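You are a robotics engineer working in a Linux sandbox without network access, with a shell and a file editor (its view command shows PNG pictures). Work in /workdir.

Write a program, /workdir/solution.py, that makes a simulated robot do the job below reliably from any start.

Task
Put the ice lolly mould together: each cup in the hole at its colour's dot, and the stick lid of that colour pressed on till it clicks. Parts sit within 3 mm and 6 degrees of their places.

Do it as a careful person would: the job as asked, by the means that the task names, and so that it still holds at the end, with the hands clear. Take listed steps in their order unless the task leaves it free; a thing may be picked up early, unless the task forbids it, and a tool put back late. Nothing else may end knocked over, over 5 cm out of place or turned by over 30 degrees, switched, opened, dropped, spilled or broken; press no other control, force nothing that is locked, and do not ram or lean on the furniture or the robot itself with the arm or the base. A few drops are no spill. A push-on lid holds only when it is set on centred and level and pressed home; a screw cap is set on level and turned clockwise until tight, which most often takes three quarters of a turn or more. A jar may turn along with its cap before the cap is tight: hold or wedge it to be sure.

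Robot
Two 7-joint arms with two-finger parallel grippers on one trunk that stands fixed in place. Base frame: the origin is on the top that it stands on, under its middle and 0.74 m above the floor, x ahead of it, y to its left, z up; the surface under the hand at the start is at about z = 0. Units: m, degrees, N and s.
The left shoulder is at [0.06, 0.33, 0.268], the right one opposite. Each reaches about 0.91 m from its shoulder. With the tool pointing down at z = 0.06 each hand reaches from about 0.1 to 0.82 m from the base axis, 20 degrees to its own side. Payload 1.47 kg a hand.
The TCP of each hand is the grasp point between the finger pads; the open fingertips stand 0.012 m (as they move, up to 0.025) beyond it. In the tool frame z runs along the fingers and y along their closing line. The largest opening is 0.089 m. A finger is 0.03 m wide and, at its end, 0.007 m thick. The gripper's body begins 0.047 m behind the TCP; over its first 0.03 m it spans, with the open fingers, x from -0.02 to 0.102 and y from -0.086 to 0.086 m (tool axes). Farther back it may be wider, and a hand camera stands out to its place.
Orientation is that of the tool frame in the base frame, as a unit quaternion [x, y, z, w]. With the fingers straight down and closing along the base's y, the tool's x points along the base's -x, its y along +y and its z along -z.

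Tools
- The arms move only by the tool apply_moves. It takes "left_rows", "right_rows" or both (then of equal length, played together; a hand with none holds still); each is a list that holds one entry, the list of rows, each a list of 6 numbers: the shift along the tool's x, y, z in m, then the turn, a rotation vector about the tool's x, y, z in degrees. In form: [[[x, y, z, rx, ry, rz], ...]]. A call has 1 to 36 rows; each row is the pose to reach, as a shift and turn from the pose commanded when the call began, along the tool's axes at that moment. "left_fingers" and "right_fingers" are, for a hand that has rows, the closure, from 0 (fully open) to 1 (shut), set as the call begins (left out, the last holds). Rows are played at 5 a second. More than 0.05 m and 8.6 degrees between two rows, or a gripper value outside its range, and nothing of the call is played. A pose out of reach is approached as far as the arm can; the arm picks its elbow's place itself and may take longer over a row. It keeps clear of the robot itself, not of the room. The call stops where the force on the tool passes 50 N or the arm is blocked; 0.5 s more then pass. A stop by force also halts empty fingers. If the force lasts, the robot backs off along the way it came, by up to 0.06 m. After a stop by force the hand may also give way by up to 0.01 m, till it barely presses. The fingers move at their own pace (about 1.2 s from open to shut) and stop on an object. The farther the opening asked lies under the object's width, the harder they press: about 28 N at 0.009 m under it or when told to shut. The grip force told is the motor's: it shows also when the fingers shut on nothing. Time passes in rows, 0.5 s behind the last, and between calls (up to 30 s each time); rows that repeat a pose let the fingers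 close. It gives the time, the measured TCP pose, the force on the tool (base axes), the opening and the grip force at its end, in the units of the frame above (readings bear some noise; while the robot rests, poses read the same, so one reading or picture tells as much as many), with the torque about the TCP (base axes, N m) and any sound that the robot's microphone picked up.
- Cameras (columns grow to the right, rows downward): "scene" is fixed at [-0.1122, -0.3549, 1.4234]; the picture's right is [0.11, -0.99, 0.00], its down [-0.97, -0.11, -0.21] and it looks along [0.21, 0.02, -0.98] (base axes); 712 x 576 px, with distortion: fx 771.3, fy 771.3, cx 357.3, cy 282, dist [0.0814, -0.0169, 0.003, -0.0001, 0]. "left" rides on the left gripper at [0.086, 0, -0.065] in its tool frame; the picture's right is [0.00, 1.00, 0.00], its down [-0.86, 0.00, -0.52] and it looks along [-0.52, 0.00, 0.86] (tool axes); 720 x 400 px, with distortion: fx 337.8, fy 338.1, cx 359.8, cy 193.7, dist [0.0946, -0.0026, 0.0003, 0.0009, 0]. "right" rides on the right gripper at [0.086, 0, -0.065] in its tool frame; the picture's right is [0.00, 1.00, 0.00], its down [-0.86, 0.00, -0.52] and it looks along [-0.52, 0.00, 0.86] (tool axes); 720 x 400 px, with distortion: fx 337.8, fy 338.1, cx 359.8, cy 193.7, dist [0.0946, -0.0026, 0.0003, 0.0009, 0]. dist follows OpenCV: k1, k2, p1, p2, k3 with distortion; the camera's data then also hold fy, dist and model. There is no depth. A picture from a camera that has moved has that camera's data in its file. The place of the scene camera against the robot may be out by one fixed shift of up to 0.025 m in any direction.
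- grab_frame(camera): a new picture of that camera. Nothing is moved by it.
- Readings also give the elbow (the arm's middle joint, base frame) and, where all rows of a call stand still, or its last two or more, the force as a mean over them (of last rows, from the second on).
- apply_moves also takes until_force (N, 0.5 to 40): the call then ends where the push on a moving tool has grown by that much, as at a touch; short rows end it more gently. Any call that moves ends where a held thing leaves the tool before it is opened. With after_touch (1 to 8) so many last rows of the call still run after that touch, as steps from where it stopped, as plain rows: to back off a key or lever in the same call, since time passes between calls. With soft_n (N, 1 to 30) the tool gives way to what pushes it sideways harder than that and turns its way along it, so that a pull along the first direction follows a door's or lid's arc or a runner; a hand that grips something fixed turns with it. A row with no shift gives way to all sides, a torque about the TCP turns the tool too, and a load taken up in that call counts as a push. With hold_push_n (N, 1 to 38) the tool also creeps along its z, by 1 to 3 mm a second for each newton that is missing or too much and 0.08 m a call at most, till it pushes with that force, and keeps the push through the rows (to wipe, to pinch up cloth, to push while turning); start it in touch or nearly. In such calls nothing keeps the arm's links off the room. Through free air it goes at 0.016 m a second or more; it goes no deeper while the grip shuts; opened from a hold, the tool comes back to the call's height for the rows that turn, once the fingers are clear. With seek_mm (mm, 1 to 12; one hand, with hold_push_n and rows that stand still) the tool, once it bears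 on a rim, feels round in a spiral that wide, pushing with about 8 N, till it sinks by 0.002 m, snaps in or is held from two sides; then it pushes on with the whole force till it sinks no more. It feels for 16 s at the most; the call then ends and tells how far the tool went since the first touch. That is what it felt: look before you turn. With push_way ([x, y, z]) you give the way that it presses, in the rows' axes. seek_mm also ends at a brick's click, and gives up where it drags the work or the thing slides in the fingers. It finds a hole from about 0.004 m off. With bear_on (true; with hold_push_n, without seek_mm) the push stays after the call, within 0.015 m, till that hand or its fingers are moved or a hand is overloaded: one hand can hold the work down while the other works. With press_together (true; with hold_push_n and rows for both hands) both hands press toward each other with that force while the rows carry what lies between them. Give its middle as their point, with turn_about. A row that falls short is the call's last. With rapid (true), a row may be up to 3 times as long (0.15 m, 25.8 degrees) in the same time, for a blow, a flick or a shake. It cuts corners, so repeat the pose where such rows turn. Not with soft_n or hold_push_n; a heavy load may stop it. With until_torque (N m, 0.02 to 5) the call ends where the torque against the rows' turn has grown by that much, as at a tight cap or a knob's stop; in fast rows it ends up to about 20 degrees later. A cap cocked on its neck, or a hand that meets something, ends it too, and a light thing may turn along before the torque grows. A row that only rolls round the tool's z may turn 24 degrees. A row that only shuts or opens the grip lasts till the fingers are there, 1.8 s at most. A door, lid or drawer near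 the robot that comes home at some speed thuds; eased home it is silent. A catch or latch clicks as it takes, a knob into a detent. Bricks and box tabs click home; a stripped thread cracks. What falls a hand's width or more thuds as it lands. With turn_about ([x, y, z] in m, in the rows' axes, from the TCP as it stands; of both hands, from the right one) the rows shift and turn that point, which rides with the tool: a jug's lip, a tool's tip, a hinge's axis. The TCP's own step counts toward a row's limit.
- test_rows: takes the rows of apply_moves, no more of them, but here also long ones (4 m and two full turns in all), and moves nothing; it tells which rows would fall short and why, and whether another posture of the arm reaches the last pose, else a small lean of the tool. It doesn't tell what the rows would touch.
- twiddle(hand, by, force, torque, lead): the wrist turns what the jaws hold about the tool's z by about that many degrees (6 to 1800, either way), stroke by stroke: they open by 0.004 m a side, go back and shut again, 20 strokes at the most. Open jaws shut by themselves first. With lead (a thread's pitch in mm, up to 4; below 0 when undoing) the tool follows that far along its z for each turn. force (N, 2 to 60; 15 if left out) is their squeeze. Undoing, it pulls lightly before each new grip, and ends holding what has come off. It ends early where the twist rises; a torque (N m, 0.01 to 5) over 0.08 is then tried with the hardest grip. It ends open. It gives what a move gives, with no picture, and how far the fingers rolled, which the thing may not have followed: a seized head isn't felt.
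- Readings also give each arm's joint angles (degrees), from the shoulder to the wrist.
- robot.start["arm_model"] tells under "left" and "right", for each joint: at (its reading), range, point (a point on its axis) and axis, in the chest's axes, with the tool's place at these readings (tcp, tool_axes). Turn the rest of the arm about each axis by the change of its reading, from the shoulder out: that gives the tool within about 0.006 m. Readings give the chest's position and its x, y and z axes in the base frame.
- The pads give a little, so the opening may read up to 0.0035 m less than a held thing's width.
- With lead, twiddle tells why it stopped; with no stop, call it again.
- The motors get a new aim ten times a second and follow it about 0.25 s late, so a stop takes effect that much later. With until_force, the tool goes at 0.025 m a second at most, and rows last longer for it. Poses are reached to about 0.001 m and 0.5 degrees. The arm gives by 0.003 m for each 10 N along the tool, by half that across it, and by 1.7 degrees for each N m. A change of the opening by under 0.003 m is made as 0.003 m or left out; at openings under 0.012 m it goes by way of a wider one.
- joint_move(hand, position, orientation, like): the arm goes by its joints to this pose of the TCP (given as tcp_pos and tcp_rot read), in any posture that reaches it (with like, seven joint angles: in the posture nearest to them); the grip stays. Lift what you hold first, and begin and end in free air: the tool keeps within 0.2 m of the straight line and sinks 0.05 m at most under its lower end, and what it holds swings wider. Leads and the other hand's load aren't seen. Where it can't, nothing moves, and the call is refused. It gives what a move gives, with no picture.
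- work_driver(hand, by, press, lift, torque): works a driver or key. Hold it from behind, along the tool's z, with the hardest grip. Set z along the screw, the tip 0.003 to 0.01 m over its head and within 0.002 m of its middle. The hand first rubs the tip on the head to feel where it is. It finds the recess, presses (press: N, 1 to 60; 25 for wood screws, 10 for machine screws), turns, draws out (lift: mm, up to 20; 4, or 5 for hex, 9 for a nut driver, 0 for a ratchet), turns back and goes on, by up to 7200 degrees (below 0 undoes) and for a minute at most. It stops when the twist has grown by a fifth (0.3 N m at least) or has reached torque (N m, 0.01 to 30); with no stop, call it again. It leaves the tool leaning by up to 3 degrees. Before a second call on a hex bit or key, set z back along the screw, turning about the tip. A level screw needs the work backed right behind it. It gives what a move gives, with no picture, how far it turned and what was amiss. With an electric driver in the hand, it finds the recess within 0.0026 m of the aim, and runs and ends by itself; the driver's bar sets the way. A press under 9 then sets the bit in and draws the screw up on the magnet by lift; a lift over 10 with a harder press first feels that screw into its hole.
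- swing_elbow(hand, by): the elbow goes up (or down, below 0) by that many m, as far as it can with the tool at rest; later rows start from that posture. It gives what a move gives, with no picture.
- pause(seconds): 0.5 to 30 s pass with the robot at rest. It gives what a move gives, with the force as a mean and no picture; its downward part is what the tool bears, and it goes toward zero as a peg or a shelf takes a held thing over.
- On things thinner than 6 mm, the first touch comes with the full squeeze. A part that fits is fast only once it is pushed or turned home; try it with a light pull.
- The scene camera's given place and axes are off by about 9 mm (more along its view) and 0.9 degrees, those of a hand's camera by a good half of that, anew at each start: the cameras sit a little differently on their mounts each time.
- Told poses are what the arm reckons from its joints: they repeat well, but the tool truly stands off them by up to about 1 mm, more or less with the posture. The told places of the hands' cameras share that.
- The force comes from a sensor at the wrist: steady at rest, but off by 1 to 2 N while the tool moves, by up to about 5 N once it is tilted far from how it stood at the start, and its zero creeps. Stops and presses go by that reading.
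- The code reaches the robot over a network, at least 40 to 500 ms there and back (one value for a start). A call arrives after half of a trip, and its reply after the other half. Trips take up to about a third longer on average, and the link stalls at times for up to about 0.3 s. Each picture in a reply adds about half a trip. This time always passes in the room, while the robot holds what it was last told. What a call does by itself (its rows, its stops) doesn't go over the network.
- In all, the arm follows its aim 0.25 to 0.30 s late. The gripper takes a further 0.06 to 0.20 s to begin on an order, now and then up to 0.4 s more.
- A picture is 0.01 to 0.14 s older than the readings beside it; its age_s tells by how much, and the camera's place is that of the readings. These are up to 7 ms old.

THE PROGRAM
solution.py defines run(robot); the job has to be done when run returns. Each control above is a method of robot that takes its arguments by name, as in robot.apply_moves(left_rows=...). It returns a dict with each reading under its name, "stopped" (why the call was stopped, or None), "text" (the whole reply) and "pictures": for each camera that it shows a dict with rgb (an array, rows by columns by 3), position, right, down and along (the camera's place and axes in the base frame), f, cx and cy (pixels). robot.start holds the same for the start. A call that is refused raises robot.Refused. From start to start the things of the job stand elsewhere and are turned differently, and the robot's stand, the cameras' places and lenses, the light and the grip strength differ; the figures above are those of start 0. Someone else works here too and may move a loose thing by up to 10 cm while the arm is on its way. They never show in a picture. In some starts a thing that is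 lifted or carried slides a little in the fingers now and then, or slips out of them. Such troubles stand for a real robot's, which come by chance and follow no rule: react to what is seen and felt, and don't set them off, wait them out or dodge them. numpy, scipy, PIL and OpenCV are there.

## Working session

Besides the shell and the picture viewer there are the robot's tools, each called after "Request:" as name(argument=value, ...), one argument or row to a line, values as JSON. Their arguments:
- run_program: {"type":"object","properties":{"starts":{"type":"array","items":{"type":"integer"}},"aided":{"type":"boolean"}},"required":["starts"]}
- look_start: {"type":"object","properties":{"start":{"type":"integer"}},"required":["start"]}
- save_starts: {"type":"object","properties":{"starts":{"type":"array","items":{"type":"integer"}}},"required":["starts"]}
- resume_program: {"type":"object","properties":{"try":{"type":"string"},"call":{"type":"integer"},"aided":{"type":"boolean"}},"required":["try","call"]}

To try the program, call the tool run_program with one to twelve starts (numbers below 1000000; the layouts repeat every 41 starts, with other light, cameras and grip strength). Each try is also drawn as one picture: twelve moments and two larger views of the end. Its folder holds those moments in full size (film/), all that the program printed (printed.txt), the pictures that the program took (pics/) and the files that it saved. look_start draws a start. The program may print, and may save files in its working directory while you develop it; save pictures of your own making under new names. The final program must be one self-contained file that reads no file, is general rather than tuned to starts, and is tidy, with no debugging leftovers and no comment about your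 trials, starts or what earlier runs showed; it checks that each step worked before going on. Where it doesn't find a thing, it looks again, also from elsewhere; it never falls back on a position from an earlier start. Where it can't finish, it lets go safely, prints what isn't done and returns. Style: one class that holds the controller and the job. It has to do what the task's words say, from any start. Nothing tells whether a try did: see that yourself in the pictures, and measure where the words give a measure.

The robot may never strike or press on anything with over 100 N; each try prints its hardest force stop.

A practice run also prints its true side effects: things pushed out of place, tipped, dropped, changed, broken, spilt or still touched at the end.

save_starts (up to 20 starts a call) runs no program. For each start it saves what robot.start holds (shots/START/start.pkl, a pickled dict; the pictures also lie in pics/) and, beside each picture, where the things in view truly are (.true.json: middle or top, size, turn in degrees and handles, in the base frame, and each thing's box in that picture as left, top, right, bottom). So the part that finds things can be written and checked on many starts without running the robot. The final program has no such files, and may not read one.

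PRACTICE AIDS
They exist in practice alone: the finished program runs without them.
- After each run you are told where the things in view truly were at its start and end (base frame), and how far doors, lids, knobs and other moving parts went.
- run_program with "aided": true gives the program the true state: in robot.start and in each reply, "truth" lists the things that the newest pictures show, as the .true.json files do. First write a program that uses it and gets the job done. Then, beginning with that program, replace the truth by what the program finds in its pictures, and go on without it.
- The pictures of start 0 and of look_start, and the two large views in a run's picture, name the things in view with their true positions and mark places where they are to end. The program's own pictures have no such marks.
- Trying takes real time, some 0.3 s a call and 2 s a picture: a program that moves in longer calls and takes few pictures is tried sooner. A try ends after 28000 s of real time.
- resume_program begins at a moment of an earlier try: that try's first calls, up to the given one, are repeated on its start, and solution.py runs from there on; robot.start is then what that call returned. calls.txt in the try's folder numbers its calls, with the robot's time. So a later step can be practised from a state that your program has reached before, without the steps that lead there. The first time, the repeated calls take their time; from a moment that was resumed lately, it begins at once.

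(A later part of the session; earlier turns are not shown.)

```bash
cd /workdir; cat > stats.py <<'E'
import json,pickle,numpy as np
def things(i):
    th={}
    for c in ['scene','left','right']:
        for t in json.load(open(f'shots/{i}/pics/000_{c}.true.json'))['things']: th[t['name']]=t
    return th
if __name__=='__main__':
  names=set()
  for i in list(range(44))+[79,82]:
    th=things(i); names|=set(th)
    f=lambda n:(str(th[n]['centre'][:2])+str(int(th[n]['yaw']))) if n in th else '-'
    cups=[t for n,t in th.items() if 'lolly cup' in n]; lids=[t for n,t in th.items() if 'lid' in n]
    print(i,'stand',f('lolly stand'),'leaf',f('leaflet'),'cups',[(t['tilt']) for t in cups],'lids',[t['tilt'] for t in lids])
  print(names)
  import cv2
  img=np.full((800,1700,3),255,np.uint8)
  P=lambda x,y:(int(850-y*1000),int(750-x*1000))
  for i in range(41):
    for n,t in things(i).items():
        col=(255,0,0) if 'lolly cup' in n else (0,0,255) if 'lid' in n else (0,0,0) if 'stand' in n else (0,160,0) if 'leaf' in n else (0,200,255) if 'bisc' in n else None
        if col: cv2.circle(img,P(*t['centre'][:2]),4,col,-1 if t['tilt']>45 or 'stand' in n else 1)
  for y in (.33,-.33): cv2.circle(img,P(.06,y),63,(128,128,128),2)
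  for x in np.arange(0,.8,.1): cv2.line(img,P(x,-.9),P(x,.9),(220,220,220)); cv2.putText(img,'%.1f'%x,P(x,.84),0,.5,(0,0,0))
  for y in np.arange(-.8,.9,.1): cv2.line(img,P(-.1,y),P(.8,y),(220,220,220)); cv2.putText(img,'%.1f'%y,P(-.04,y),0,.5,(0,0,0))
  cv2.imwrite('pics/spread.png',img)
E
python3 stats.py
```

```text
0 stand [0.326, -0.311]-56 leaf [0.579, -0.313]-96 cups [0, 0, 0, 0, 0, 0] lids [108, 108, 108, 108, 3, 0]
1 stand [0.265, -0.26]36 leaf [0.627, -0.262]-96 cups [0, 0, 0, 0, 0] lids [2, 6, 108, 108, 108, 0]
2 stand [0.31, -0.146]-63 leaf [0.627, -0.088]-90 cups [0, 0, 0, 0, 0, 0] lids [108, 108, 3, 108, 0, 0]
3 stand [0.362, 0.064]-3 leaf [0.644, 0.054]-94 cups [0, 0, 0, 0, 0, 0] lids [108, 0, 3, 108, 0, 108]
4 stand [0.204, 0.052]-136 leaf [0.639, -0.006]-84 cups [0, 0, 0, 0, 0, 0] lids [0, 0, 108, 108, 0, 0]
5 stand [0.282, 0.032]23 leaf [0.656, 0.118]-88 cups [0, 82, 0, 0, 0] lids [108, 108, 108, 10, 108, 108]
6 stand [0.204, -0.06]68 leaf [0.624, -0.06]-90 cups [0, 0, 0, 0, 0, 0] lids [10, 108, 3, 0, 0, 0]
7 stand [0.294, -0.009]-117 leaf [0.605, 0.042]-90 cups [0, 0, 0, 0, 0, 0] lids [108, 0, 8, 108, 2, 0]
8 stand [0.308, -0.221]137 leaf [0.617, -0.289]-90 cups [0, 0, 0, 0, 0, 0] lids [108, 2, 108, 6, 0, 0]
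9 stand [0.321, 0.168]9 leaf [0.587, 0.061]-91 cups [0, 0, 0, 0, 0, 0] lids [1, 0, 108, 108, 108, 108]
10 stand [0.404, 0.087]-66 leaf [0.646, 0.095]-93 cups [0, 0, 0, 0, 0, 0] lids [108, 0, 108, 108, 108, 108]
11 stand [0.177, 0.091]-7 leaf [0.625, 0.052]-91 cups [0, 0, 0, 0, 0] lids [108, 114, 3, 3, 108, 0]
12 stand [0.205, 0.022]167 leaf [0.65, 0.153]-88 cups [0, 0, 0, 0, 0, 0] lids [108, 3, 108, 0, 0, 0]
13 stand [0.236, -0.062]-60 leaf [0.627, -0.032]-91 cups [0, 0, 0, 0, 0, 0] lids [108, 108, 0, 0, 108, 0]
14 stand [0.371, 0.101]166 leaf [0.651, 0.08]-88 cups [0, 0, 0, 0, 0, 0] lids [108, 0, 0, 108, 108, 0]
15 stand [0.408, -0.242]0 leaf [0.646, -0.184]-94 cups [0, 0, 0, 0, 0, 0] lids [108, 114, 0, 0, 108, 0]
16 stand [0.299, -0.055]-112 leaf [0.646, -0.072]-88 cups [0, 0, 0, 0, 0, 0] lids [108, 108, 108, 108, 108, 0]
17 stand [0.284, -0.177]-173 leaf [0.592, -0.069]-83 cups [0, 0, 0, 0, 0, 0] lids [108, 0, 108, 0, 10, 117]
18 stand [0.262, 0.04]24 leaf [0.641, 0.043]-91 cups [0, 0, 0, 0, 0, 0] lids [108, 0, 4, 108, 0, 0]
19 stand [0.303, 0.01]-86 leaf [0.651, 0.156]-94 cups [0, 0, 0, 0, 0, 0] lids [3, 108, 108, 0, 2, 0]
20 stand [0.271, -0.115]172 leaf [0.654, -0.133]-94 cups [0, 0, 0, 0, 0, 0] lids [108, 0, 108, 108, 108]
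21 stand [0.369, 0.238]32 leaf [0.659, 0.274]-90 cups [0, 0, 0, 0, 0, 0] lids [0, 108, 108, 108, 0, 0]
22 stand [0.271, 0.001]-33 leaf [0.649, -0.02]-95 cups [0, 0, 0, 0, 0, 0] lids [0, 0, 108, 108, 108, 6]
23 stand [0.347, -0.009]174 leaf [0.632, -0.008]-88 cups [0, 0, 0, 0, 0, 0] lids [108, 0, 0, 4, 108, 108]
24 stand [0.252, -0.058]180 leaf [0.601, -0.052]-93 cups [0, 0, 0, 0, 0, 0] lids [108, 0, 108, 0, 108, 0]
25 stand [0.263, 0.19]-167 leaf [0.627, 0.219]-89 cups [0, 0, 0, 0, 0, 0] lids [108, 108, 108, 108, 108, 108]
26 stand [0.323, 0.062]-165 leaf [0.638, 0.085]-90 cups [0, 0, 0, 0, 0, 0] lids [108, 0, 108, 108, 108, 0]
27 stand [0.273, -0.097]120 leaf [0.649, -0.112]-90 cups [0, 0, 0, 0, 0, 0] lids [108, 108, 4, 117, 108, 0]
28 stand [0.254, 0.126]77 leaf [0.606, 0.155]-91 cups [0, 0, 0, 0, 0, 0] lids [108, 0, 108, 108, 108, 0]
29 stand [0.372, 0.032]8 leaf [0.624, 0.058]-87 cups [82, 82, 0, 0, 0, 0] lids [108, 0, 108, 108, 0, 108]
30 stand [0.18, -0.039]-10 leaf [0.625, -0.048]-93 cups [0, 0, 0, 0, 0, 0] lids [108, 108, 108, 108, 0, 0]
31 stand [0.305, 0.141]-6 leaf [0.643, 0.219]-85 cups [0, 0, 0, 0, 0, 0] lids [108, 6, 108, 0, 108, 0]
32 stand [0.229, 0.15]127 leaf [0.625, 0.196]-85 cups [0, 0, 0, 0, 0] lids [0, 0, 9, 108, 108, 0]
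33 stand [0.186, 0.045]172 leaf [0.654, -0.103]-91 cups [0, 0, 0, 0, 0, 0] lids [108, 108, 0, 108, 108, 108]
34 stand [0.31, 0.142]176 leaf [0.639, 0.144]-90 cups [0, 0, 0, 0, 0, 0] lids [108, 7, 108, 6, 108, 0]
35 stand [0.201, 0.029]-165 leaf [0.594, -0.002]-89 cups [0, 0, 0, 0, 0, 0] lids [108, 0, 0, 108, 0, 108]
36 stand [0.391, -0.122]13 leaf [0.654, -0.038]-93 cups [0, 0, 0, 0, 0, 0] lids [108, 108, 108, 0, 2, 0]
37 stand [0.301, -0.038]-9 leaf [0.629, -0.077]-89 cups [0, 0, 0, 0, 0, 0] lids [108, 6, 108, 108, 108, 108]
38 stand [0.264, -0.114]-135 leaf [0.57, -0.193]-99 cups [0, 0, 0, 0, 0, 0] lids [7, 108, 108, 0, 0, 0]
39 stand [0.225, -0.056]82 leaf [0.629, -0.094]-92 cups [0, 0, 0, 0, 0, 0] lids [108, 0, 3, 108, 108]
40 stand [0.336, -0.026]45 leaf [0.61, 0.043]-95 cups [0, 0, 0, 0, 0, 0] lids [0, 0, 108, 108, 108, 0]
41 stand [0.326, -0.311]-56 leaf [0.579, -0.313]-96 cups [0, 0, 0, 0, 0, 0] lids [108, 108, 108, 108, 3, 0]
42 stand [0.265, -0.26]36 leaf [0.627, -0.262]-96 cups [0, 0, 0, 0, 0] lids [2, 6, 108, 108, 108, 0]
43 stand [0.31, -0.146]-63 leaf [0.627, -0.088]-90 cups [0, 0, 0, 0, 0, 0] lids [108, 3, 108, 0, 0]
79 stand [0.264, -0.114]-135 leaf [0.57, -0.193]-99 cups [0, 0, 0, 0, 0, 0] lids [7, 108, 108, 0, 0, 0]
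82 stand [0.326, -0.311]-56 leaf [0.579, -0.313]-96 cups [0, 0, 0, 0, 0, 0] lids [108, 108, 108, 108, 3, 0]
{'orange stick lid', 'red lolly cup', 'purple lolly cup', 'yellow lolly cup', 'cup drainer', 'orange lolly cup', 'purple stick lid', 'biscuit box', 'blue stick lid', 'leaflet', 'blue lolly cup', 'green lolly cup', 'green stick lid', 'yellow stick lid', 'stick block', 'lolly stand', 'red stick lid'}
```

View /workdir/pics/spread.png

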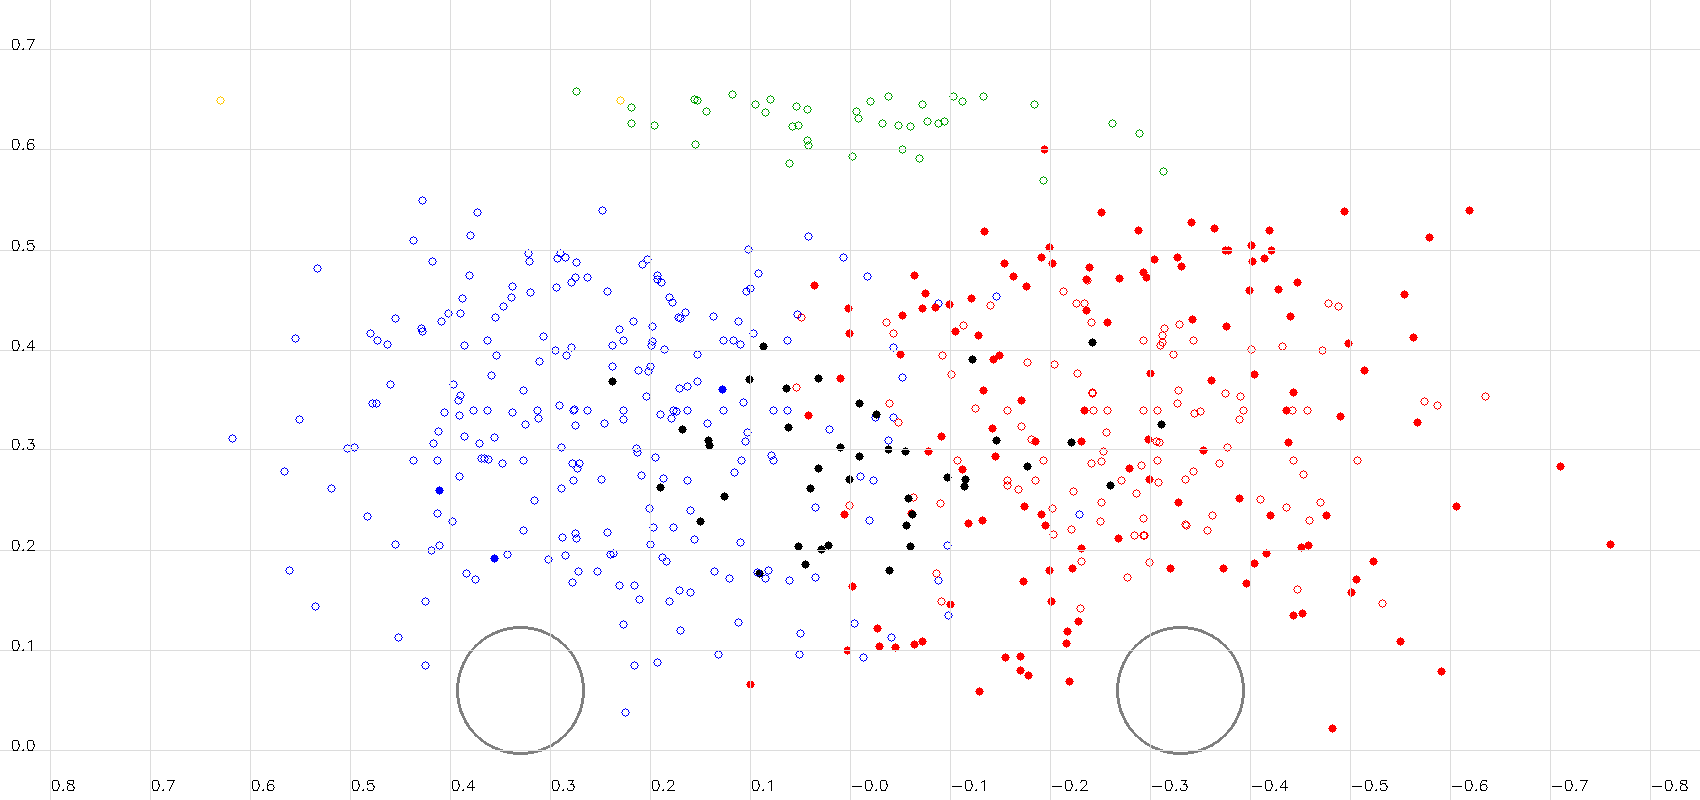

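```bash
cd /workdir; python3 -c "
import cv2,numpy as np
ims=[cv2.imread(f'shots/{i}/pics/000_scene.png') for i in (15,17,27,29,34,38)]
cv2.imwrite(f'pics/m.png',np.vstack([np.hstack(ims[:3]),np.hstack(ims[3:])]))
"
cat > solution.py <<'E'
import sys,os,time,pickle
def run(robot):
    print(os.getcwd(), sys.path, os.listdir('.'))
    try:
        print(os.listdir('/workdir'))
    except Exception as e: print(e)
    print([a for a in dir(robot) if not a.startswith('__')])
    print(robot.start.get('truth'))
    t=time.time()
    r=robot.apply_moves(left_rows=[[[0,0,-0.02,0,0,0]]])
    print(time.time()-t,{k:v for k,v in r.items() if k not in('pictures','truth')}, {k:list(v) for k,v in r['pictures'].items()})
    t=time.time()
    r=robot.grab_frame(camera='left')
    print(time.time()-t,{k:v for k,v in r.items() if k not in('pictures','truth')}, list(r['pictures']))
    t=time.time()
    r=robot.test_rows(left_rows=[[[0,0,-0.02,0,0,0],[0.4,0.3,0,0,0,0],[-0.8,0,0,0,0,0]]])
    print(time.time()-t,r)
    t=time.time()
    r=robot.test_rows(left_rows=[[[0,0,-0.02,0,0,0],[0,0,0,0,0,90],[0,0,0,0,0,170]]])
    print(time.time()-t,r)
    t=time.time()
    r=robot.test_rows(left_rows=[[[0,0,-0.02,0,0,0],[0,0,0,0,0,-90],[0,0,0,0,0,-170]]])
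    print(time.time()-t,r)
    t=time.time()
    r=robot.joint_move(hand='left',position=[0.3,0.2,0.25],orientation=[0,1,0,0])
    print(time.time()-t,{k:v for k,v in r.items() if k not in('truth')})
    t=time.time()
    r=robot.pause(seconds=0.5)
    print(time.time()-t,{k:v for k,v in r.items() if k not in('truth')})
    open('x.txt','w').write('hi')
E
```

```text
(no output)
```

View /workdir/pics/m.png

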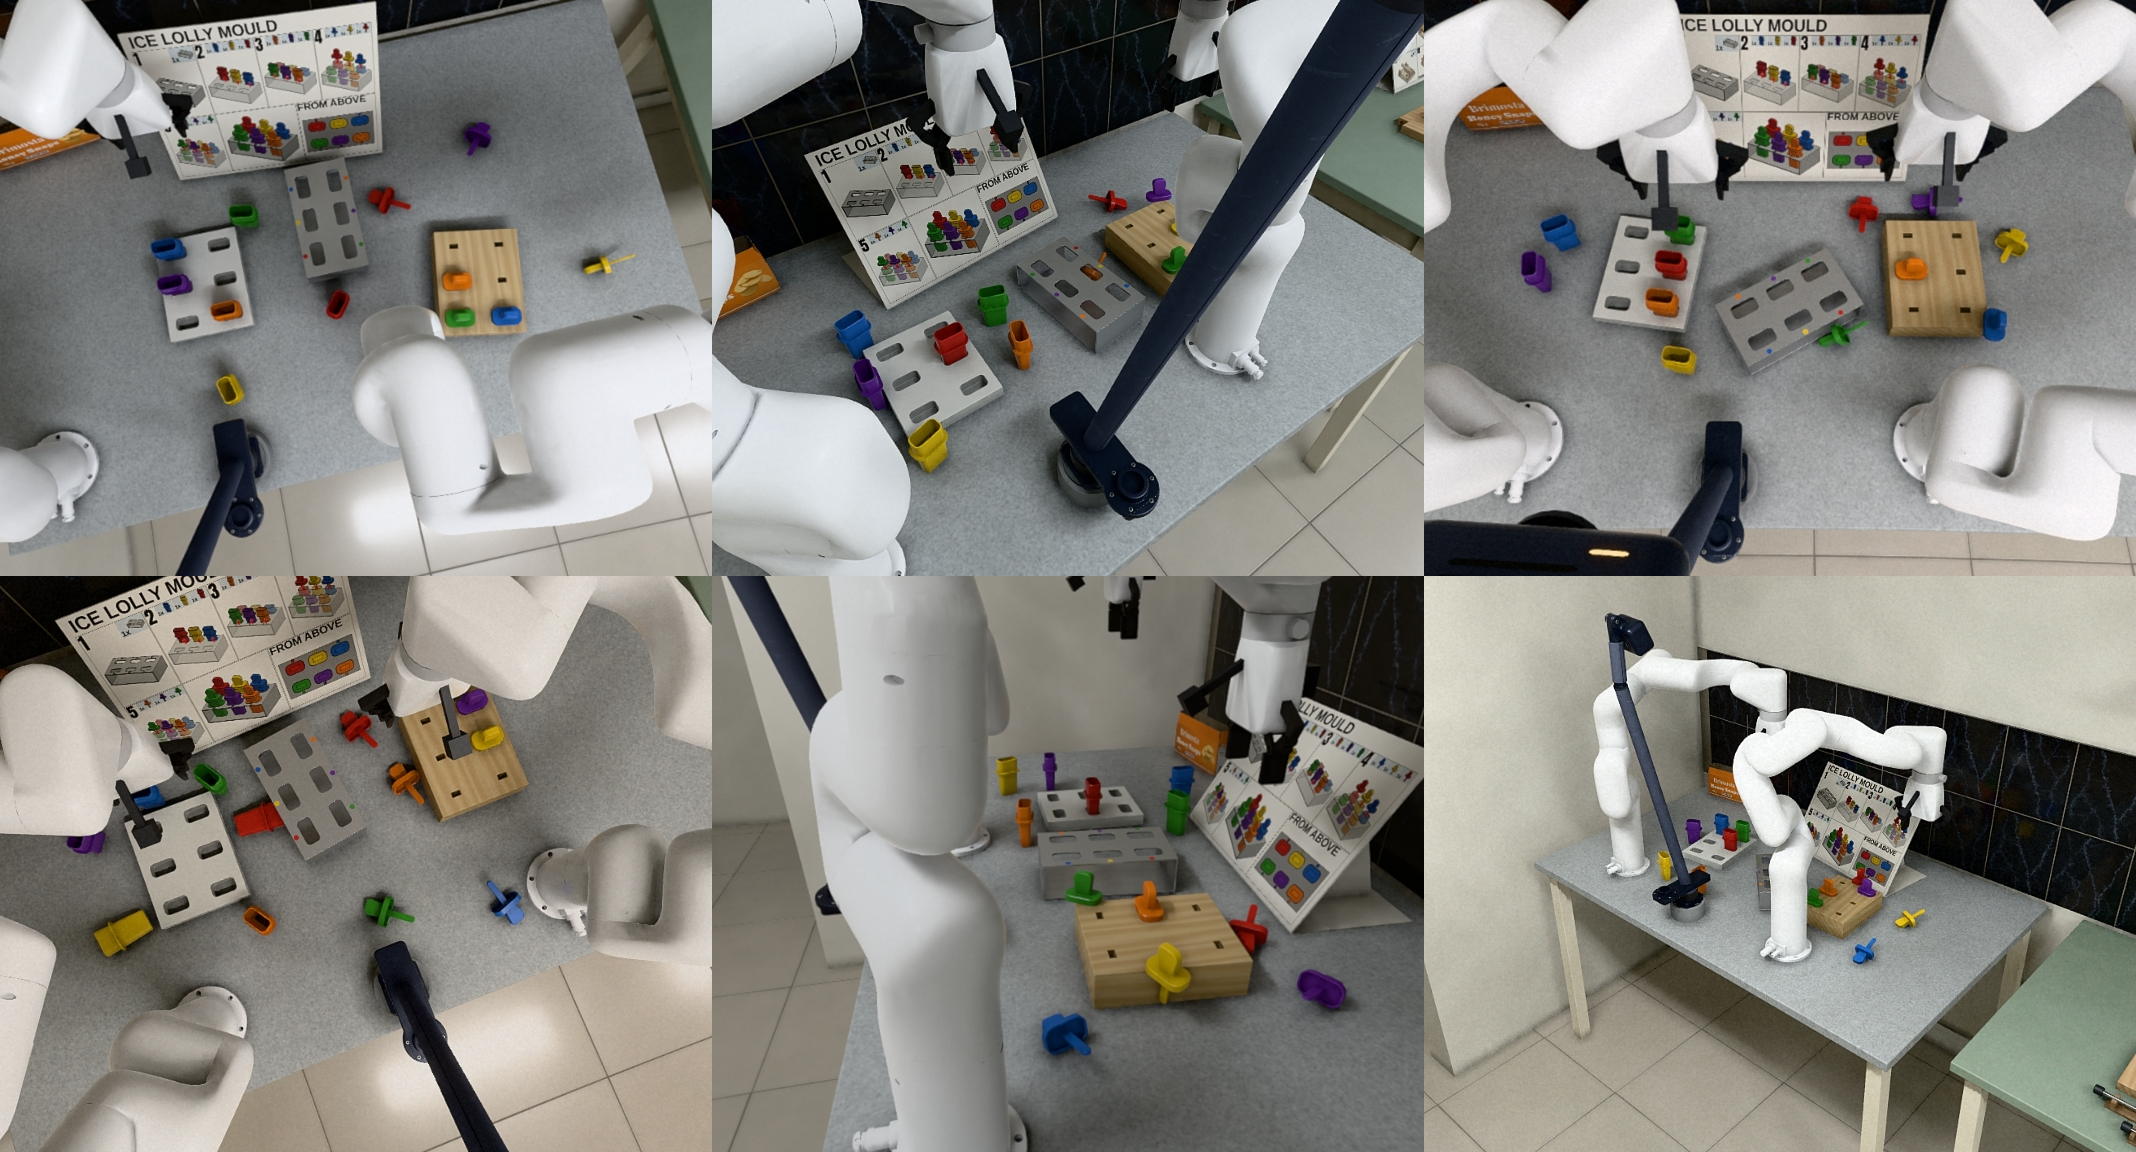

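Request:
run_program(
  starts=[0],
  aided=true,
)

```text
start 0: the program ran to its end; ended at 5 s after 7 calls; force stops 0; side effects: none; picture: runs/004_start0/film.png
truly, at the start (base frame, m): lolly stand middle [0.326, -0.311, 0.033], turned -56.0 degrees; red lolly cup middle [0.205, -0.097, 0.048], turned -89.0 degrees; yellow lolly cup middle [0.172, 0.085, 0.043], turned 8.0 degrees; blue lolly cup middle [0.274, -0.01, 0.048], turned -89.0 degrees; green lolly cup middle [0.373, -0.052, 0.043], turned 28.0 degrees; purple lolly cup middle [0.318, 0.103, 0.043], turned 136.0 degrees; orange lolly cup middle [0.135, -0.098, 0.048], turned -89.0 degrees; red stick lid middle [0.456, -0.554, 0.02], turned 117.0 degrees; yellow stick lid middle [0.284, -0.71, 0.02], turned 66.0 degrees; blue stick lid middle [0.079, -0.591, 0.02], turned 132.0 degrees; green stick lid middle [0.022, -0.482, 0.02], turned -141.0 degrees; purple stick lid middle [0.354, -0.635, 0.054], turned -10.0 degrees; orange stick lid middle [0.29, -0.507, 0.054], turned -90.0 degrees; leaflet middle [0.579, -0.313, 0.133], turned -96.0 degrees; biscuit box middle [0.65, 0.23, 0.055], turned -82.0 degrees; cup drainer middle [0.205, -0.054, 0.012], turned -89.0 degrees
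truly, at the end (base frame, m): lolly stand middle [0.326, -0.311, 0.033], turned -56.0 degrees; red lolly cup middle [0.205, -0.097, 0.048], turned -89.0 degrees; yellow lolly cup middle [0.172, 0.085, 0.043], turned 8.0 degrees; blue lolly cup middle [0.274, -0.01, 0.048], turned -89.0 degrees; green lolly cup middle [0.373, -0.052, 0.043], turned 28.0 degrees; purple lolly cup middle [0.318, 0.103, 0.043], turned 136.0 degrees; orange lolly cup middle [0.135, -0.098, 0.048], turned -89.0 degrees; red stick lid middle [0.456, -0.554, 0.02], turned 117.0 degrees; yellow stick lid middle [0.284, -0.71, 0.02], turned 66.0 degrees; blue stick lid middle [0.079, -0.591, 0.02], turned 132.0 degrees; green stick lid middle [0.022, -0.482, 0.02], turned -141.0 degrees; purple stick lid middle [0.354, -0.635, 0.054], turned -10.0 degrees; orange stick lid middle [0.29, -0.507, 0.054], turned -90.0 degrees; biscuit box middle [0.65, 0.23, 0.055], turned -82.0 degrees; cup drainer middle [0.205, -0.054, 0.012], turned -89.0 degrees; stick block middle [0.29, -0.55, 0.028], turned -90.0 degrees
: [-0.001, 1.0, 0.0, -0.001], 'right_contact_force': [0.1, -0.2, -0.3], 'right_moment': [0.02, 0.02, 0.0], 'right_width': 0.0889, 'right_grasp_force': 0.0, 'right_joint angles': [-79.2, -14.6, -8.0, 108.4, -2.1, 86.1, 93.0], 'right_elbow': [0.0479, -0.3079, 0.565], 'the left forearm leant on something, up to 144 N': '', 'chest position': [-0.0, 0.0, 0.2682], 'chest axes': [[1.0, 0.0, 0.0], [0.0, 1.0, 0.0], [0.0, 0.0, 1.0]], 'hardest press of base, trunk or arm so far': '107 N', 'stops so far': 1, 'stopped (left hand)': 'the arm was blocked (forearm on something outside); the commanded pose is now the measured one', 'pictures': {}}
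0.7065503597259521 {'stopped': None, 'text': 'time_s: 5.2\nleft_tcp_pos: [0.3664, 0.1566, 0.2958]\nleft_tcp_rot: [-0.018, 0.998, 0.046, 0.036]\nleft_contact_force: [-0.1, 0.4, 0.0]\nleft_mean force: [-0.07, 0.26, 0.04]\nleft_moment: [-0.06, -0.02, 0.0]\nleft_width: 0.0889\nleft_grasp_force: 0.0\nleft_joint angles: [36.3, -25.3, -2.1, 130.4, -7.9, 74.7, -141.4]\nleft_elbow: [-0.001, 0.3781, 0.5551]\nright_tcp_pos: [0.0685, -0.7306, 0.3717]\nright_tcp_rot: [-0.001, 1.0, 0.0, -0.001]\nright_contact_force: [0.1, -0.2, -0.3]\nright_mean force: [0.06, -0.22, -0.24]\nright_moment: [0.03, 0.02, 0.0]\nright_width: 0.0889\nright_grasp_force: 0.0\nright_joint angles: [-79.2, -14.6, -8.0, 108.4, -2.1, 86.1, 93.0]\nright_elbow: [0.0479, -0.3079, 0.565]\nchest position: [-0.0, 0.0, 0.2682]\nchest axes: [[1.0, 0.0, 0.0], [0.0, 1.0, 0.0], [0.0, 0.0, 1.0]]\nhardest press of base, trunk or arm so far: 107 N\nstops so far: 1', 'time_s': 5.2, 'left_tcp_pos': [0.3664, 0.1566, 0.2958], 'left_tcp_rot': [-0.018, 0.998, 0.046, 0.036], 'left_contact_force': [-0.1, 0.4, 0.0], 'left_mean force': [-0.07, 0.26, 0.04], 'left_moment': [-0.06, -0.02, 0.0], 'left_width': 0.0889, 'left_grasp_force': 0.0, 'left_joint angles': [36.3, -25.3, -2.1, 130.4, -7.9, 74.7, -141.4], 'left_elbow': [-0.001, 0.3781, 0.5551], 'right_tcp_pos': [0.0685, -0.7306, 0.3717], 'right_tcp_rot': [-0.001, 1.0, 0.0, -0.001], 'right_contact_force': [0.1, -0.2, -0.3], 'right_mean force': [0.06, -0.22, -0.24], 'right_moment': [0.03, 0.02, 0.0], 'right_width': 0.0889, 'right_grasp_force': 0.0, 'right_joint angles': [-79.2, -14.6, -8.0, 108.4, -2.1, 86.1, 93.0], 'right_elbow': [0.0479, -0.3079, 0.565], 'chest position': [-0.0, 0.0, 0.2682], 'chest axes': [[1.0, 0.0, 0.0], [0.0, 1.0, 0.0], [0.0, 0.0, 1.0]], 'hardest press of base, trunk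 or arm so far': '107 N', 'stops so far': 1, 'pictures': {}}
```

```bash
cd /workdir; ls runs/004_start0 runs/004_start0/*/; cat runs/004_start0/calls.txt; cut -c1-900 runs/004_start0/printed.txt
```

```text
runs/004_start0:
calls.txt
film
film.png
pics
printed.txt
solution.py
x.txt

runs/004_start0/film/:
00_0s.png
01_0s.png
02_0s.png
03_5s.png
04_5s.png
05_5s.png
06_5s.png
07_5s.png
08_5s.png
09_5s.png
10_5s.png
11_5s.png

runs/004_start0/pics/:
000_left.json
000_left.png
000_right.json
000_right.png
000_scene.json
000_scene.png
002_left.json
002_left.png
1 0.8 s apply_moves
2 0.9 s grab_frame
3 1.1 s test_rows
4 1.2 s test_rows
5 1.4 s test_rows
6 4.1 s joint_move
7 5.2 s pause
['shots', 'stats.py', 'solution.py', 'pics', 'start0', 'runs']
['Refused', '_answer', '_n', 'start']
[{'name': 'lolly stand', 'centre': [0.326, -0.311, 0.033], 'size': [0.22, 0.12, 0.066], 'yaw': -56.0, 'tilt': 0, 'foot_top_z': [0.0, 0.066]}, {'name': 'red lolly cup', 'centre': [0.205, -0.097, 0.048], 'size': [0.055, 0.034, 0.085], 'yaw': -89.0, 'tilt': 0, 'foot_top_z': [0.005, 0.09]}, {'name': 'yellow lolly cup', 'centre': [0.172, 0.085, 0.043], 'size': [0.055, 0.034, 0.085], 'yaw': 8.0, 'tilt': 0, 'foot_top_z': [0.0, 0.085]}, {'name': 'blue lolly cup', 'centre': [0.274, -0.01, 0.048], 'size': [0.055, 0.034, 0.085], 'yaw': -89.0, 'tilt': 0, 'foot_top_z': [0.005, 0.09]}, {'name': 'green lolly cup', 'centre': [0.373, -0.052, 0.043], 'size': [0.055, 0.034, 0.085], 'yaw': 28.0, 'tilt': 0, 'foot_top_z': [0.0, 0.085]}, {'name': 'purple lolly cup', 'centre': [0.318, 0.103, 0.043], 'size': [0.055, 0.034, 0.085], 'yaw': 136.0, 'tilt': 0, 'foot_top_z': [0.0, 0.085]}, {'name': 'orange lolly cup',
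0.6918637752532959 {'stopped': None, 'text': "time_s: 0.8\nleft_tcp_pos: [0.5122, -0.0299, 0.2824]\nleft_tcp_rot: [0.0, 1.0, 0.0, 0.0]\nleft_contact_force: [0.1, 0.3, -0.3]\nleft_moment: [-0.04, 0.02, 0.01]\nleft_width: 0.0889\nleft_grasp_force: 0.0\nleft_joint angles: [24.9, 21.0, 17.3, 81.7, -6.3, 78.2, -137.6]\nleft_elbow: [0.191, 0.2518, 0.524]\nright_tcp_pos: [0.0685, -0.7308, 0.3707]\nright_tcp_rot: [-0.001, 1.0, 0.0, -0.001]\nright_contact_force: [0.0, 0.1, 0.0]\nright_moment: [-0.01, 0.01, 0.0]\nright_width: 0.0889\nright_grasp_force: 0.1\nright_joint angles: [-79.3, -14.6, -8.0, 108.6, -2.1, 85.9, 93.0]\nright_elbow: [0.0479, -0.3079, 0.565]\nleft joints allow a turn about the tool's z of: [40.0, -320.0]\nchest position: [-0.0, 0.0, 0.2682]\nchest axes: [[1.0, 0.0, 0.0], [0.0, 1.0, 0.0], [0.0, 0.0, 1.0]]", 'time_s': 0.8, 'left_tcp_pos': [0.5122, -0.0299, 0.2824], 'left_tcp_rot':
0.6724884510040283 {'stopped': None, 'text': 'taken', 'taken': ''} ['left']
0.7031054496765137 {'stopped': None, 'text': "left hand would fall short: row 2, 3 (row 2: the arm would meet the robot's body; short by 0.034 m and 0.0 degrees; no clear posture reaches the last pose from here)", 'left hand would fall short': "row 2, 3 (row 2: the arm would meet the robot's body; short by 0.034 m and 0.0 degrees; no clear posture reaches the last pose from here)", 'truth': [{'name': 'lolly stand', 'centre': [0.326, -0.311, 0.033], 'size': [0.22, 0.12, 0.066], 'yaw': -56.0, 'tilt': 0, 'foot_top_z': [0.0, 0.066]}, {'name': 'red lolly cup', 'centre': [0.205, -0.097, 0.048], 'size': [0.055, 0.034, 0.085], 'yaw': -89.0, 'tilt': 0, 'foot_top_z': [0.005, 0.09]}, {'name': 'yellow lolly cup', 'centre': [0.172, 0.085, 0.043], 'size': [0.055, 0.034, 0.085], 'yaw': 8.0, 'tilt': 0, 'foot_top_z': [0.0, 0.085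]}, {'name': 'blue lolly cup', 'centre': [0.274, -0.01, 0.048], 'size': [0.05
0.43809032440185547 {'stopped': None, 'text': 'left hand would fall short: row 2, 3 (row 2: joint 7 at its end (1 is at the shoulder); short by 0.004 m and 19.0 degrees; another posture of the arm reaches the last pose)', 'left hand would fall short': 'row 2, 3 (row 2: joint 7 at its end (1 is at the shoulder); short by 0.004 m and 19.0 degrees; another posture of the arm reaches the last pose)', 'truth': [{'name': 'lolly stand', 'centre': [0.326, -0.311, 0.033], 'size': [0.22, 0.12, 0.066], 'yaw': -56.0, 'tilt': 0, 'foot_top_z': [0.0, 0.066]}, {'name': 'red lolly cup', 'centre': [0.205, -0.097, 0.048], 'size': [0.055, 0.034, 0.085], 'yaw': -89.0, 'tilt': 0, 'foot_top_z': [0.005, 0.09]}, {'name': 'yellow lolly cup', 'centre': [0.172, 0.085, 0.043], 'size': [0.055, 0.034, 0.085], 'yaw': 8.0, 'tilt': 0, 'foot_top_z': [0.0, 0.085]}, {'name': 'blue lolly cup', 'centre': [0.274, -0.01, 0.048]
0.15503644943237305 {'stopped': None, 'text': 'every row is in reach', 'every row is in reach': '', 'truth': [{'name': 'lolly stand', 'centre': [0.326, -0.311, 0.033], 'size': [0.22, 0.12, 0.066], 'yaw': -56.0, 'tilt': 0, 'foot_top_z': [0.0, 0.066]}, {'name': 'red lolly cup', 'centre': [0.205, -0.097, 0.048], 'size': [0.055, 0.034, 0.085], 'yaw': -89.0, 'tilt': 0, 'foot_top_z': [0.005, 0.09]}, {'name': 'yellow lolly cup', 'centre': [0.172, 0.085, 0.043], 'size': [0.055, 0.034, 0.085], 'yaw': 8.0, 'tilt': 0, 'foot_top_z': [0.0, 0.085]}, {'name': 'blue lolly cup', 'centre': [0.274, -0.01, 0.048], 'size': [0.055, 0.034, 0.085], 'yaw': -89.0, 'tilt': 0, 'foot_top_z': [0.005, 0.09]}, {'name': 'green lolly cup', 'centre': [0.373, -0.052, 0.043], 'size': [0.055, 0.034, 0.085], 'yaw': 28.0, 'tilt': 0, 'foot_top_z': [0.0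, 0.085]}, {'name': 'purple lolly cup', 'centre': [0.318, 0.103, 0.043], 'siz
1.9913201332092285 {'stopped': 'stopped (left hand): the arm was blocked (forearm on something outside); the commanded pose is now the measured one', 'text': 'time_s: 4.1\nleft_tcp_pos: [0.3663, 0.1565, 0.2956]\nleft_tcp_rot: [-0.018, 0.998, 0.046, 0.036]\nleft_contact_force: [0.0, 0.2, 0.0]\nleft_moment: [-0.03, 0.0, 0.01]\nleft_width: 0.0889\nleft_grasp_force: 0.1\nleft_joint angles: [36.3, -25.3, -2.1, 130.4, -7.8, 74.7, -141.4]\nleft_elbow: [-0.001, 0.3771, 0.5548]\nright_tcp_pos: [0.0685, -0.7305, 0.3717]\nright_tcp_rot: [-0.001, 1.0, 0.0, -0.001]\nright_contact_force: [0.1, -0.2, -0.3]\nright_moment: [0.02, 0.02, 0.0]\nright_width: 0.0889\nright_grasp_force: 0.0\nright_joint angles: [-79.2, -14.6, -8.0, 108.4, -2.1, 86.1, 93.0]\nright_elbow: [0.0479, -0.3079, 0.565]\nthe left forearm leant on something, up to 144 N\nchest position: [-0.0, 0.0, 0.2682]\nchest axes: [[1.0, 0.0, 0.0],
0.7065503597259521 {'stopped': None, 'text': 'time_s: 5.2\nleft_tcp_pos: [0.3664, 0.1566, 0.2958]\nleft_tcp_rot: [-0.018, 0.998, 0.046, 0.036]\nleft_contact_force: [-0.1, 0.4, 0.0]\nleft_mean force: [-0.07, 0.26, 0.04]\nleft_moment: [-0.06, -0.02, 0.0]\nleft_width: 0.0889\nleft_grasp_force: 0.0\nleft_joint angles: [36.3, -25.3, -2.1, 130.4, -7.9, 74.7, -141.4]\nleft_elbow: [-0.001, 0.3781, 0.5551]\nright_tcp_pos: [0.0685, -0.7306, 0.3717]\nright_tcp_rot: [-0.001, 1.0, 0.0, -0.001]\nright_contact_force: [0.1, -0.2, -0.3]\nright_mean force: [0.06, -0.22, -0.24]\nright_moment: [0.03, 0.02, 0.0]\nright_width: 0.0889\nright_grasp_force: 0.0\nright_joint angles: [-79.2, -14.6, -8.0, 108.4, -2.1, 86.1, 93.0]\nright_elbow: [0.0479, -0.3079, 0.565]\nchest position: [-0.0, 0.0, 0.2682]\nchest axes: [[1.0, 0.0, 0.0], [0.0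, 1.0, 0.0], [0.0, 0.0, 1.0]]\nhardest press of base, trunk or arm so far: 107
```

View /workdir/runs/004_start0/film.png

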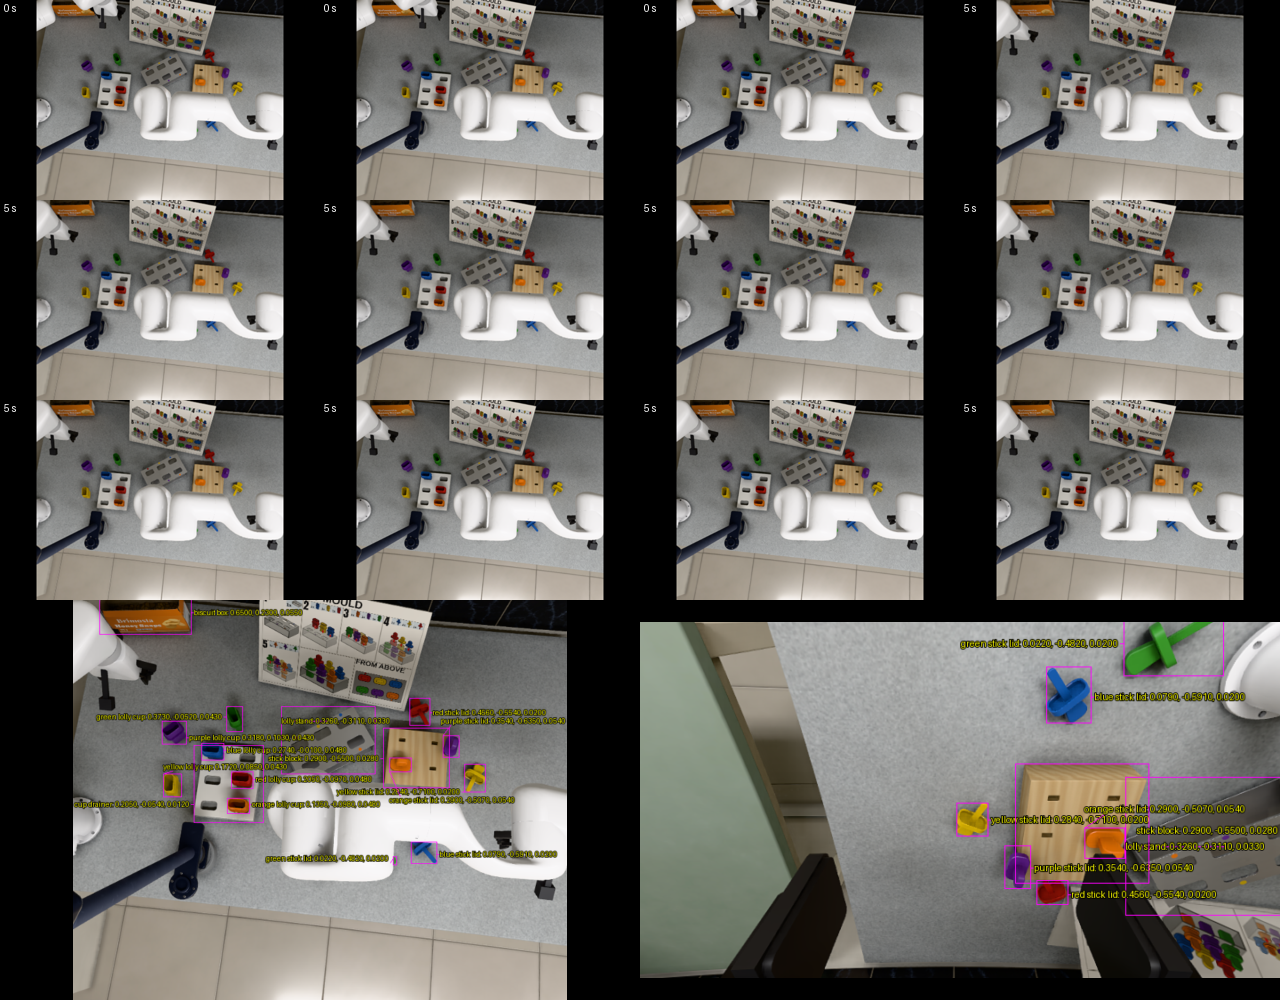

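```bash
cd /workdir; cat > util.py <<'E'
import json,pickle,numpy as np,cv2
from stats import things
def load(i): return pickle.load(open(f'/workdir/shots/{i}/start.pkl','rb'))
def proj(p,X):
    X=np.asarray(X,float)-p['position']; x=X@p['right'];y=X@p['down'];z=X@p['along']
    z=np.where(z>1e-3,z,1e-3);x=x/z;y=y/z;k1,k2,p1,p2,k3=p['dist'];r2=np.minimum(x*x+y*y,2.5);d=1+k1*r2+k2*r2*r2+k3*r2**3
    return np.stack([p['cx']+p['f']*(x*d+2*p1*x*y+p2*(r2+2*x*x)),p['cy']+p['fy']*(y*d+p1*(r2+2*y*y)+2*p2*x*y)],-1)
def ortho(p,z=0,res=0.003,xr=(-.2,.9),yr=(-1,1.)):
    xs=np.arange(xr[1],xr[0],-res);ys=np.arange(yr[1],yr[0],-res)
    X=np.stack(list(np.meshgrid(xs,ys,indexing='ij'))+[np.full((len(xs),len(ys)),z)],-1)
    uv=proj(p,X).astype(np.float32)
    return cv2.remap(np.ascontiguousarray(p['rgb'][...,::-1]),uv[...,0],uv[...,1],cv2.INTER_LINEAR)
E
python3 -c "
from util import *
for i in list(range(44))+[79,82]:
    th=things(i); print(i,th.get('biscuit box',{}).get('centre'),end='; ')
ims=[]
for i in (0,1,7,9,38,5):
    im=ortho(load(i)['pictures']['scene'])
    for y in np.arange(-1,1.01,.1):
        u=int((1-y)/.003); cv2.line(im,(u,0),(u,10),(0,255,255)); cv2.putText(im,'%.1f'%y,(u-10,22),0,.35,(0,255,255))
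    for x in np.arange(-.2,.9,.1):
        v=int((.9-x)/.003); cv2.line(im,(0,v),(10,v),(0,255,255)); cv2.putText(im,'%.1f'%x,(12,v+4),0,.35,(0,255,255))
    ims.append(im)
cv2.imwrite('pics/m.png',np.vstack([np.hstack(ims[:2]),np.hstack(ims[2:4]),np.hstack(ims[4:])]))
"
```

```text
0 [0.65, 0.23, 0.055]; 1 None; 2 None; 3 None; 4 None; 5 None; 6 None; 7 None; 8 None; 9 None; 10 None; 11 None; 12 None; 13 None; 14 None; 15 None; 16 None; 17 None; 18 None; 19 None; 20 None; 21 None; 22 None; 23 None; 24 None; 25 None; 26 None; 27 None; 28 [0.65, 0.63, 0.055]; 29 None; 30 None; 31 None; 32 None; 33 None; 34 None; 35 None; 36 None; 37 None; 38 None; 39 None; 40 None; 41 None; 42 None; 43 None; 79 None; 82 None; 
```

View /workdir/pics/m.png

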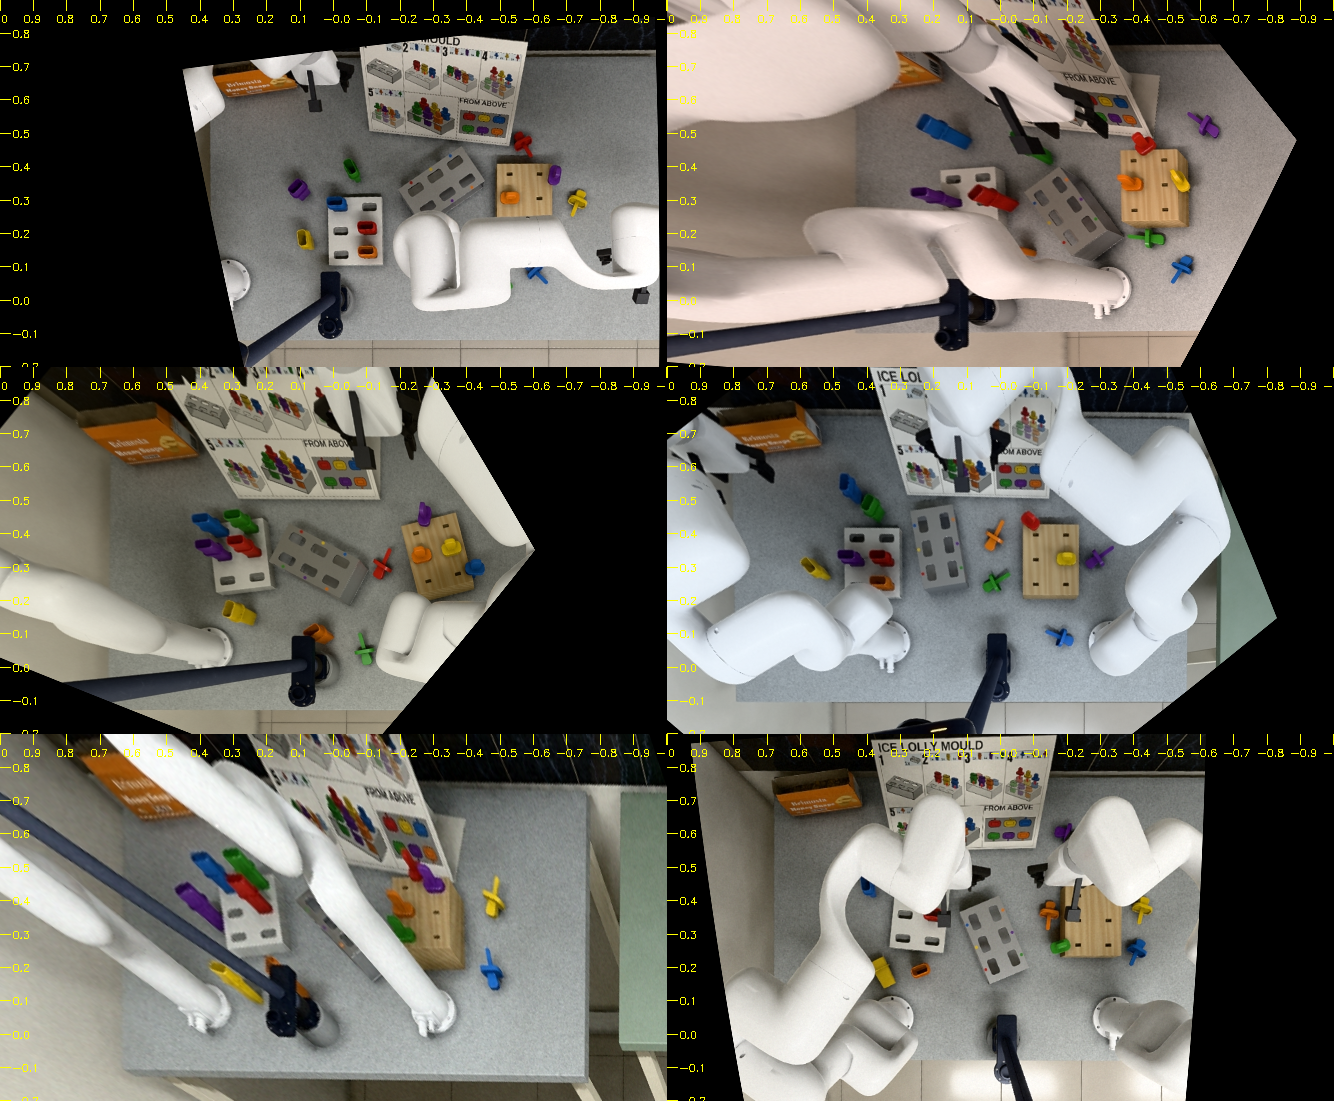

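```bash
cd /workdir; cat > kin0.py <<'E'
from util import *
from scipy.spatial.transform import Rotation as Rot
np.set_printoptions(precision=4,suppress=True,linewidth=150)
def screw(a,p,deg):
    T=np.eye(4);R=Rot.from_rotvec(np.array(a)/np.linalg.norm(a)*np.radians(deg)).as_matrix();T[:3,:3]=R;T[:3,3]=p-R@p;return T
def zero(m):
    T=np.eye(4);A=[];P=[]
    for a,p,q in zip(m['axis'],m['point'],m['at']):
        a=np.array(a);p=np.array(p)
        A.append(T[:3,:3]@a);P.append(T[:3,:3]@p+T[:3,3]);T=T@screw(a,p,-q)
    M=np.eye(4);M[:3,:3]=np.array(m['tool_axes']).T;M[:3,3]=m['tcp']
    return np.array(A),np.array(P),T@M
def frames(A,P,q):
    T=np.eye(4);T[2,3]=.268;F=[T]
    for a,p,x in zip(A,P,q): T=T@screw(a,p,x);F.append(T)
    return F
if __name__=='__main__':
  for i in (0,5):
    for h in('left','right'):
        A,P,M=zero(load(i)['arm_model'][h]);print(h);print(np.hstack([A,P]));print(M[:3])
E
python3 kin0.py
```

```text
left
[[ 0.      0.     -1.      0.06    0.33    0.    ]
 [-0.      1.      0.      0.06    0.33    0.    ]
 [ 0.      0.     -1.      0.06    0.33    0.293 ]
 [-0.0001  1.      0.      0.1125  0.33    0.2931]
 [ 0.     -0.     -1.      0.035   0.33    0.6356]
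 [-0.      1.      0.      0.035   0.33    0.6356]
 [ 0.0001 -0.     -1.     -0.0409  0.3299  0.7325]]
[[-1.      0.     -0.0001 -0.0409]
 [-0.     -1.      0.      0.3299]
 [-0.0001  0.      1.      0.8823]]
right
[[ 0.      0.      1.      0.06   -0.33    0.    ]
 [ 0.      1.      0.      0.06   -0.33    0.    ]
 [-0.0001  0.0001  1.      0.06   -0.33    0.293 ]
 [ 0.0001  1.      0.      0.1125 -0.33    0.2931]
 [-0.0001 -0.      1.      0.035  -0.33    0.6356]
 [ 0.0001  1.      0.0001  0.035  -0.33    0.6356]
 [-0.0001 -0.0001  1.     -0.041  -0.3301  0.7326]]
[[-1.     -0.0001 -0.0001 -0.041 ]
 [ 0.0001 -1.     -0.0001 -0.3301]
 [-0.0001 -0.0001  1.      0.8824]]
left
[[ 0.      0.     -1.      0.06    0.33    0.    ]
 [-0.0001  1.      0.      0.06    0.33    0.    ]
 [ 0.      0.     -1.      0.06    0.33    0.293 ]
 [-0.0001  1.     -0.      0.1126  0.33    0.293 ]
 [ 0.0001 -0.0001 -1.      0.035   0.33    0.6355]
 [-0.0002  1.     -0.      0.035   0.33    0.6355]
 [ 0.0001  0.     -1.     -0.0409  0.33    0.7325]]
[[-1.      0.0003 -0.0001 -0.0409]
 [-0.0003 -1.     -0.      0.33  ]
 [-0.0001 -0.      1.      0.8823]]
right
[[ 0.      0.      1.      0.06   -0.33    0.    ]
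 [-0.0001  1.      0.      0.06   -0.33    0.    ]
 [-0.0001  0.0001  1.      0.06   -0.33    0.293 ]
 [-0.0001  1.     -0.      0.1125 -0.33    0.293 ]
 [ 0.      0.0001  1.      0.0351 -0.33    0.6355]
 [-0.0002  1.     -0.0001  0.0351 -0.33    0.6355]
 [ 0.      0.      1.     -0.0409 -0.33    0.7325]]
[[-1.      0.0003  0.     -0.0408]
 [-0.0003 -1.      0.     -0.33  ]
 [ 0.      0.      1.      0.8823]]
```

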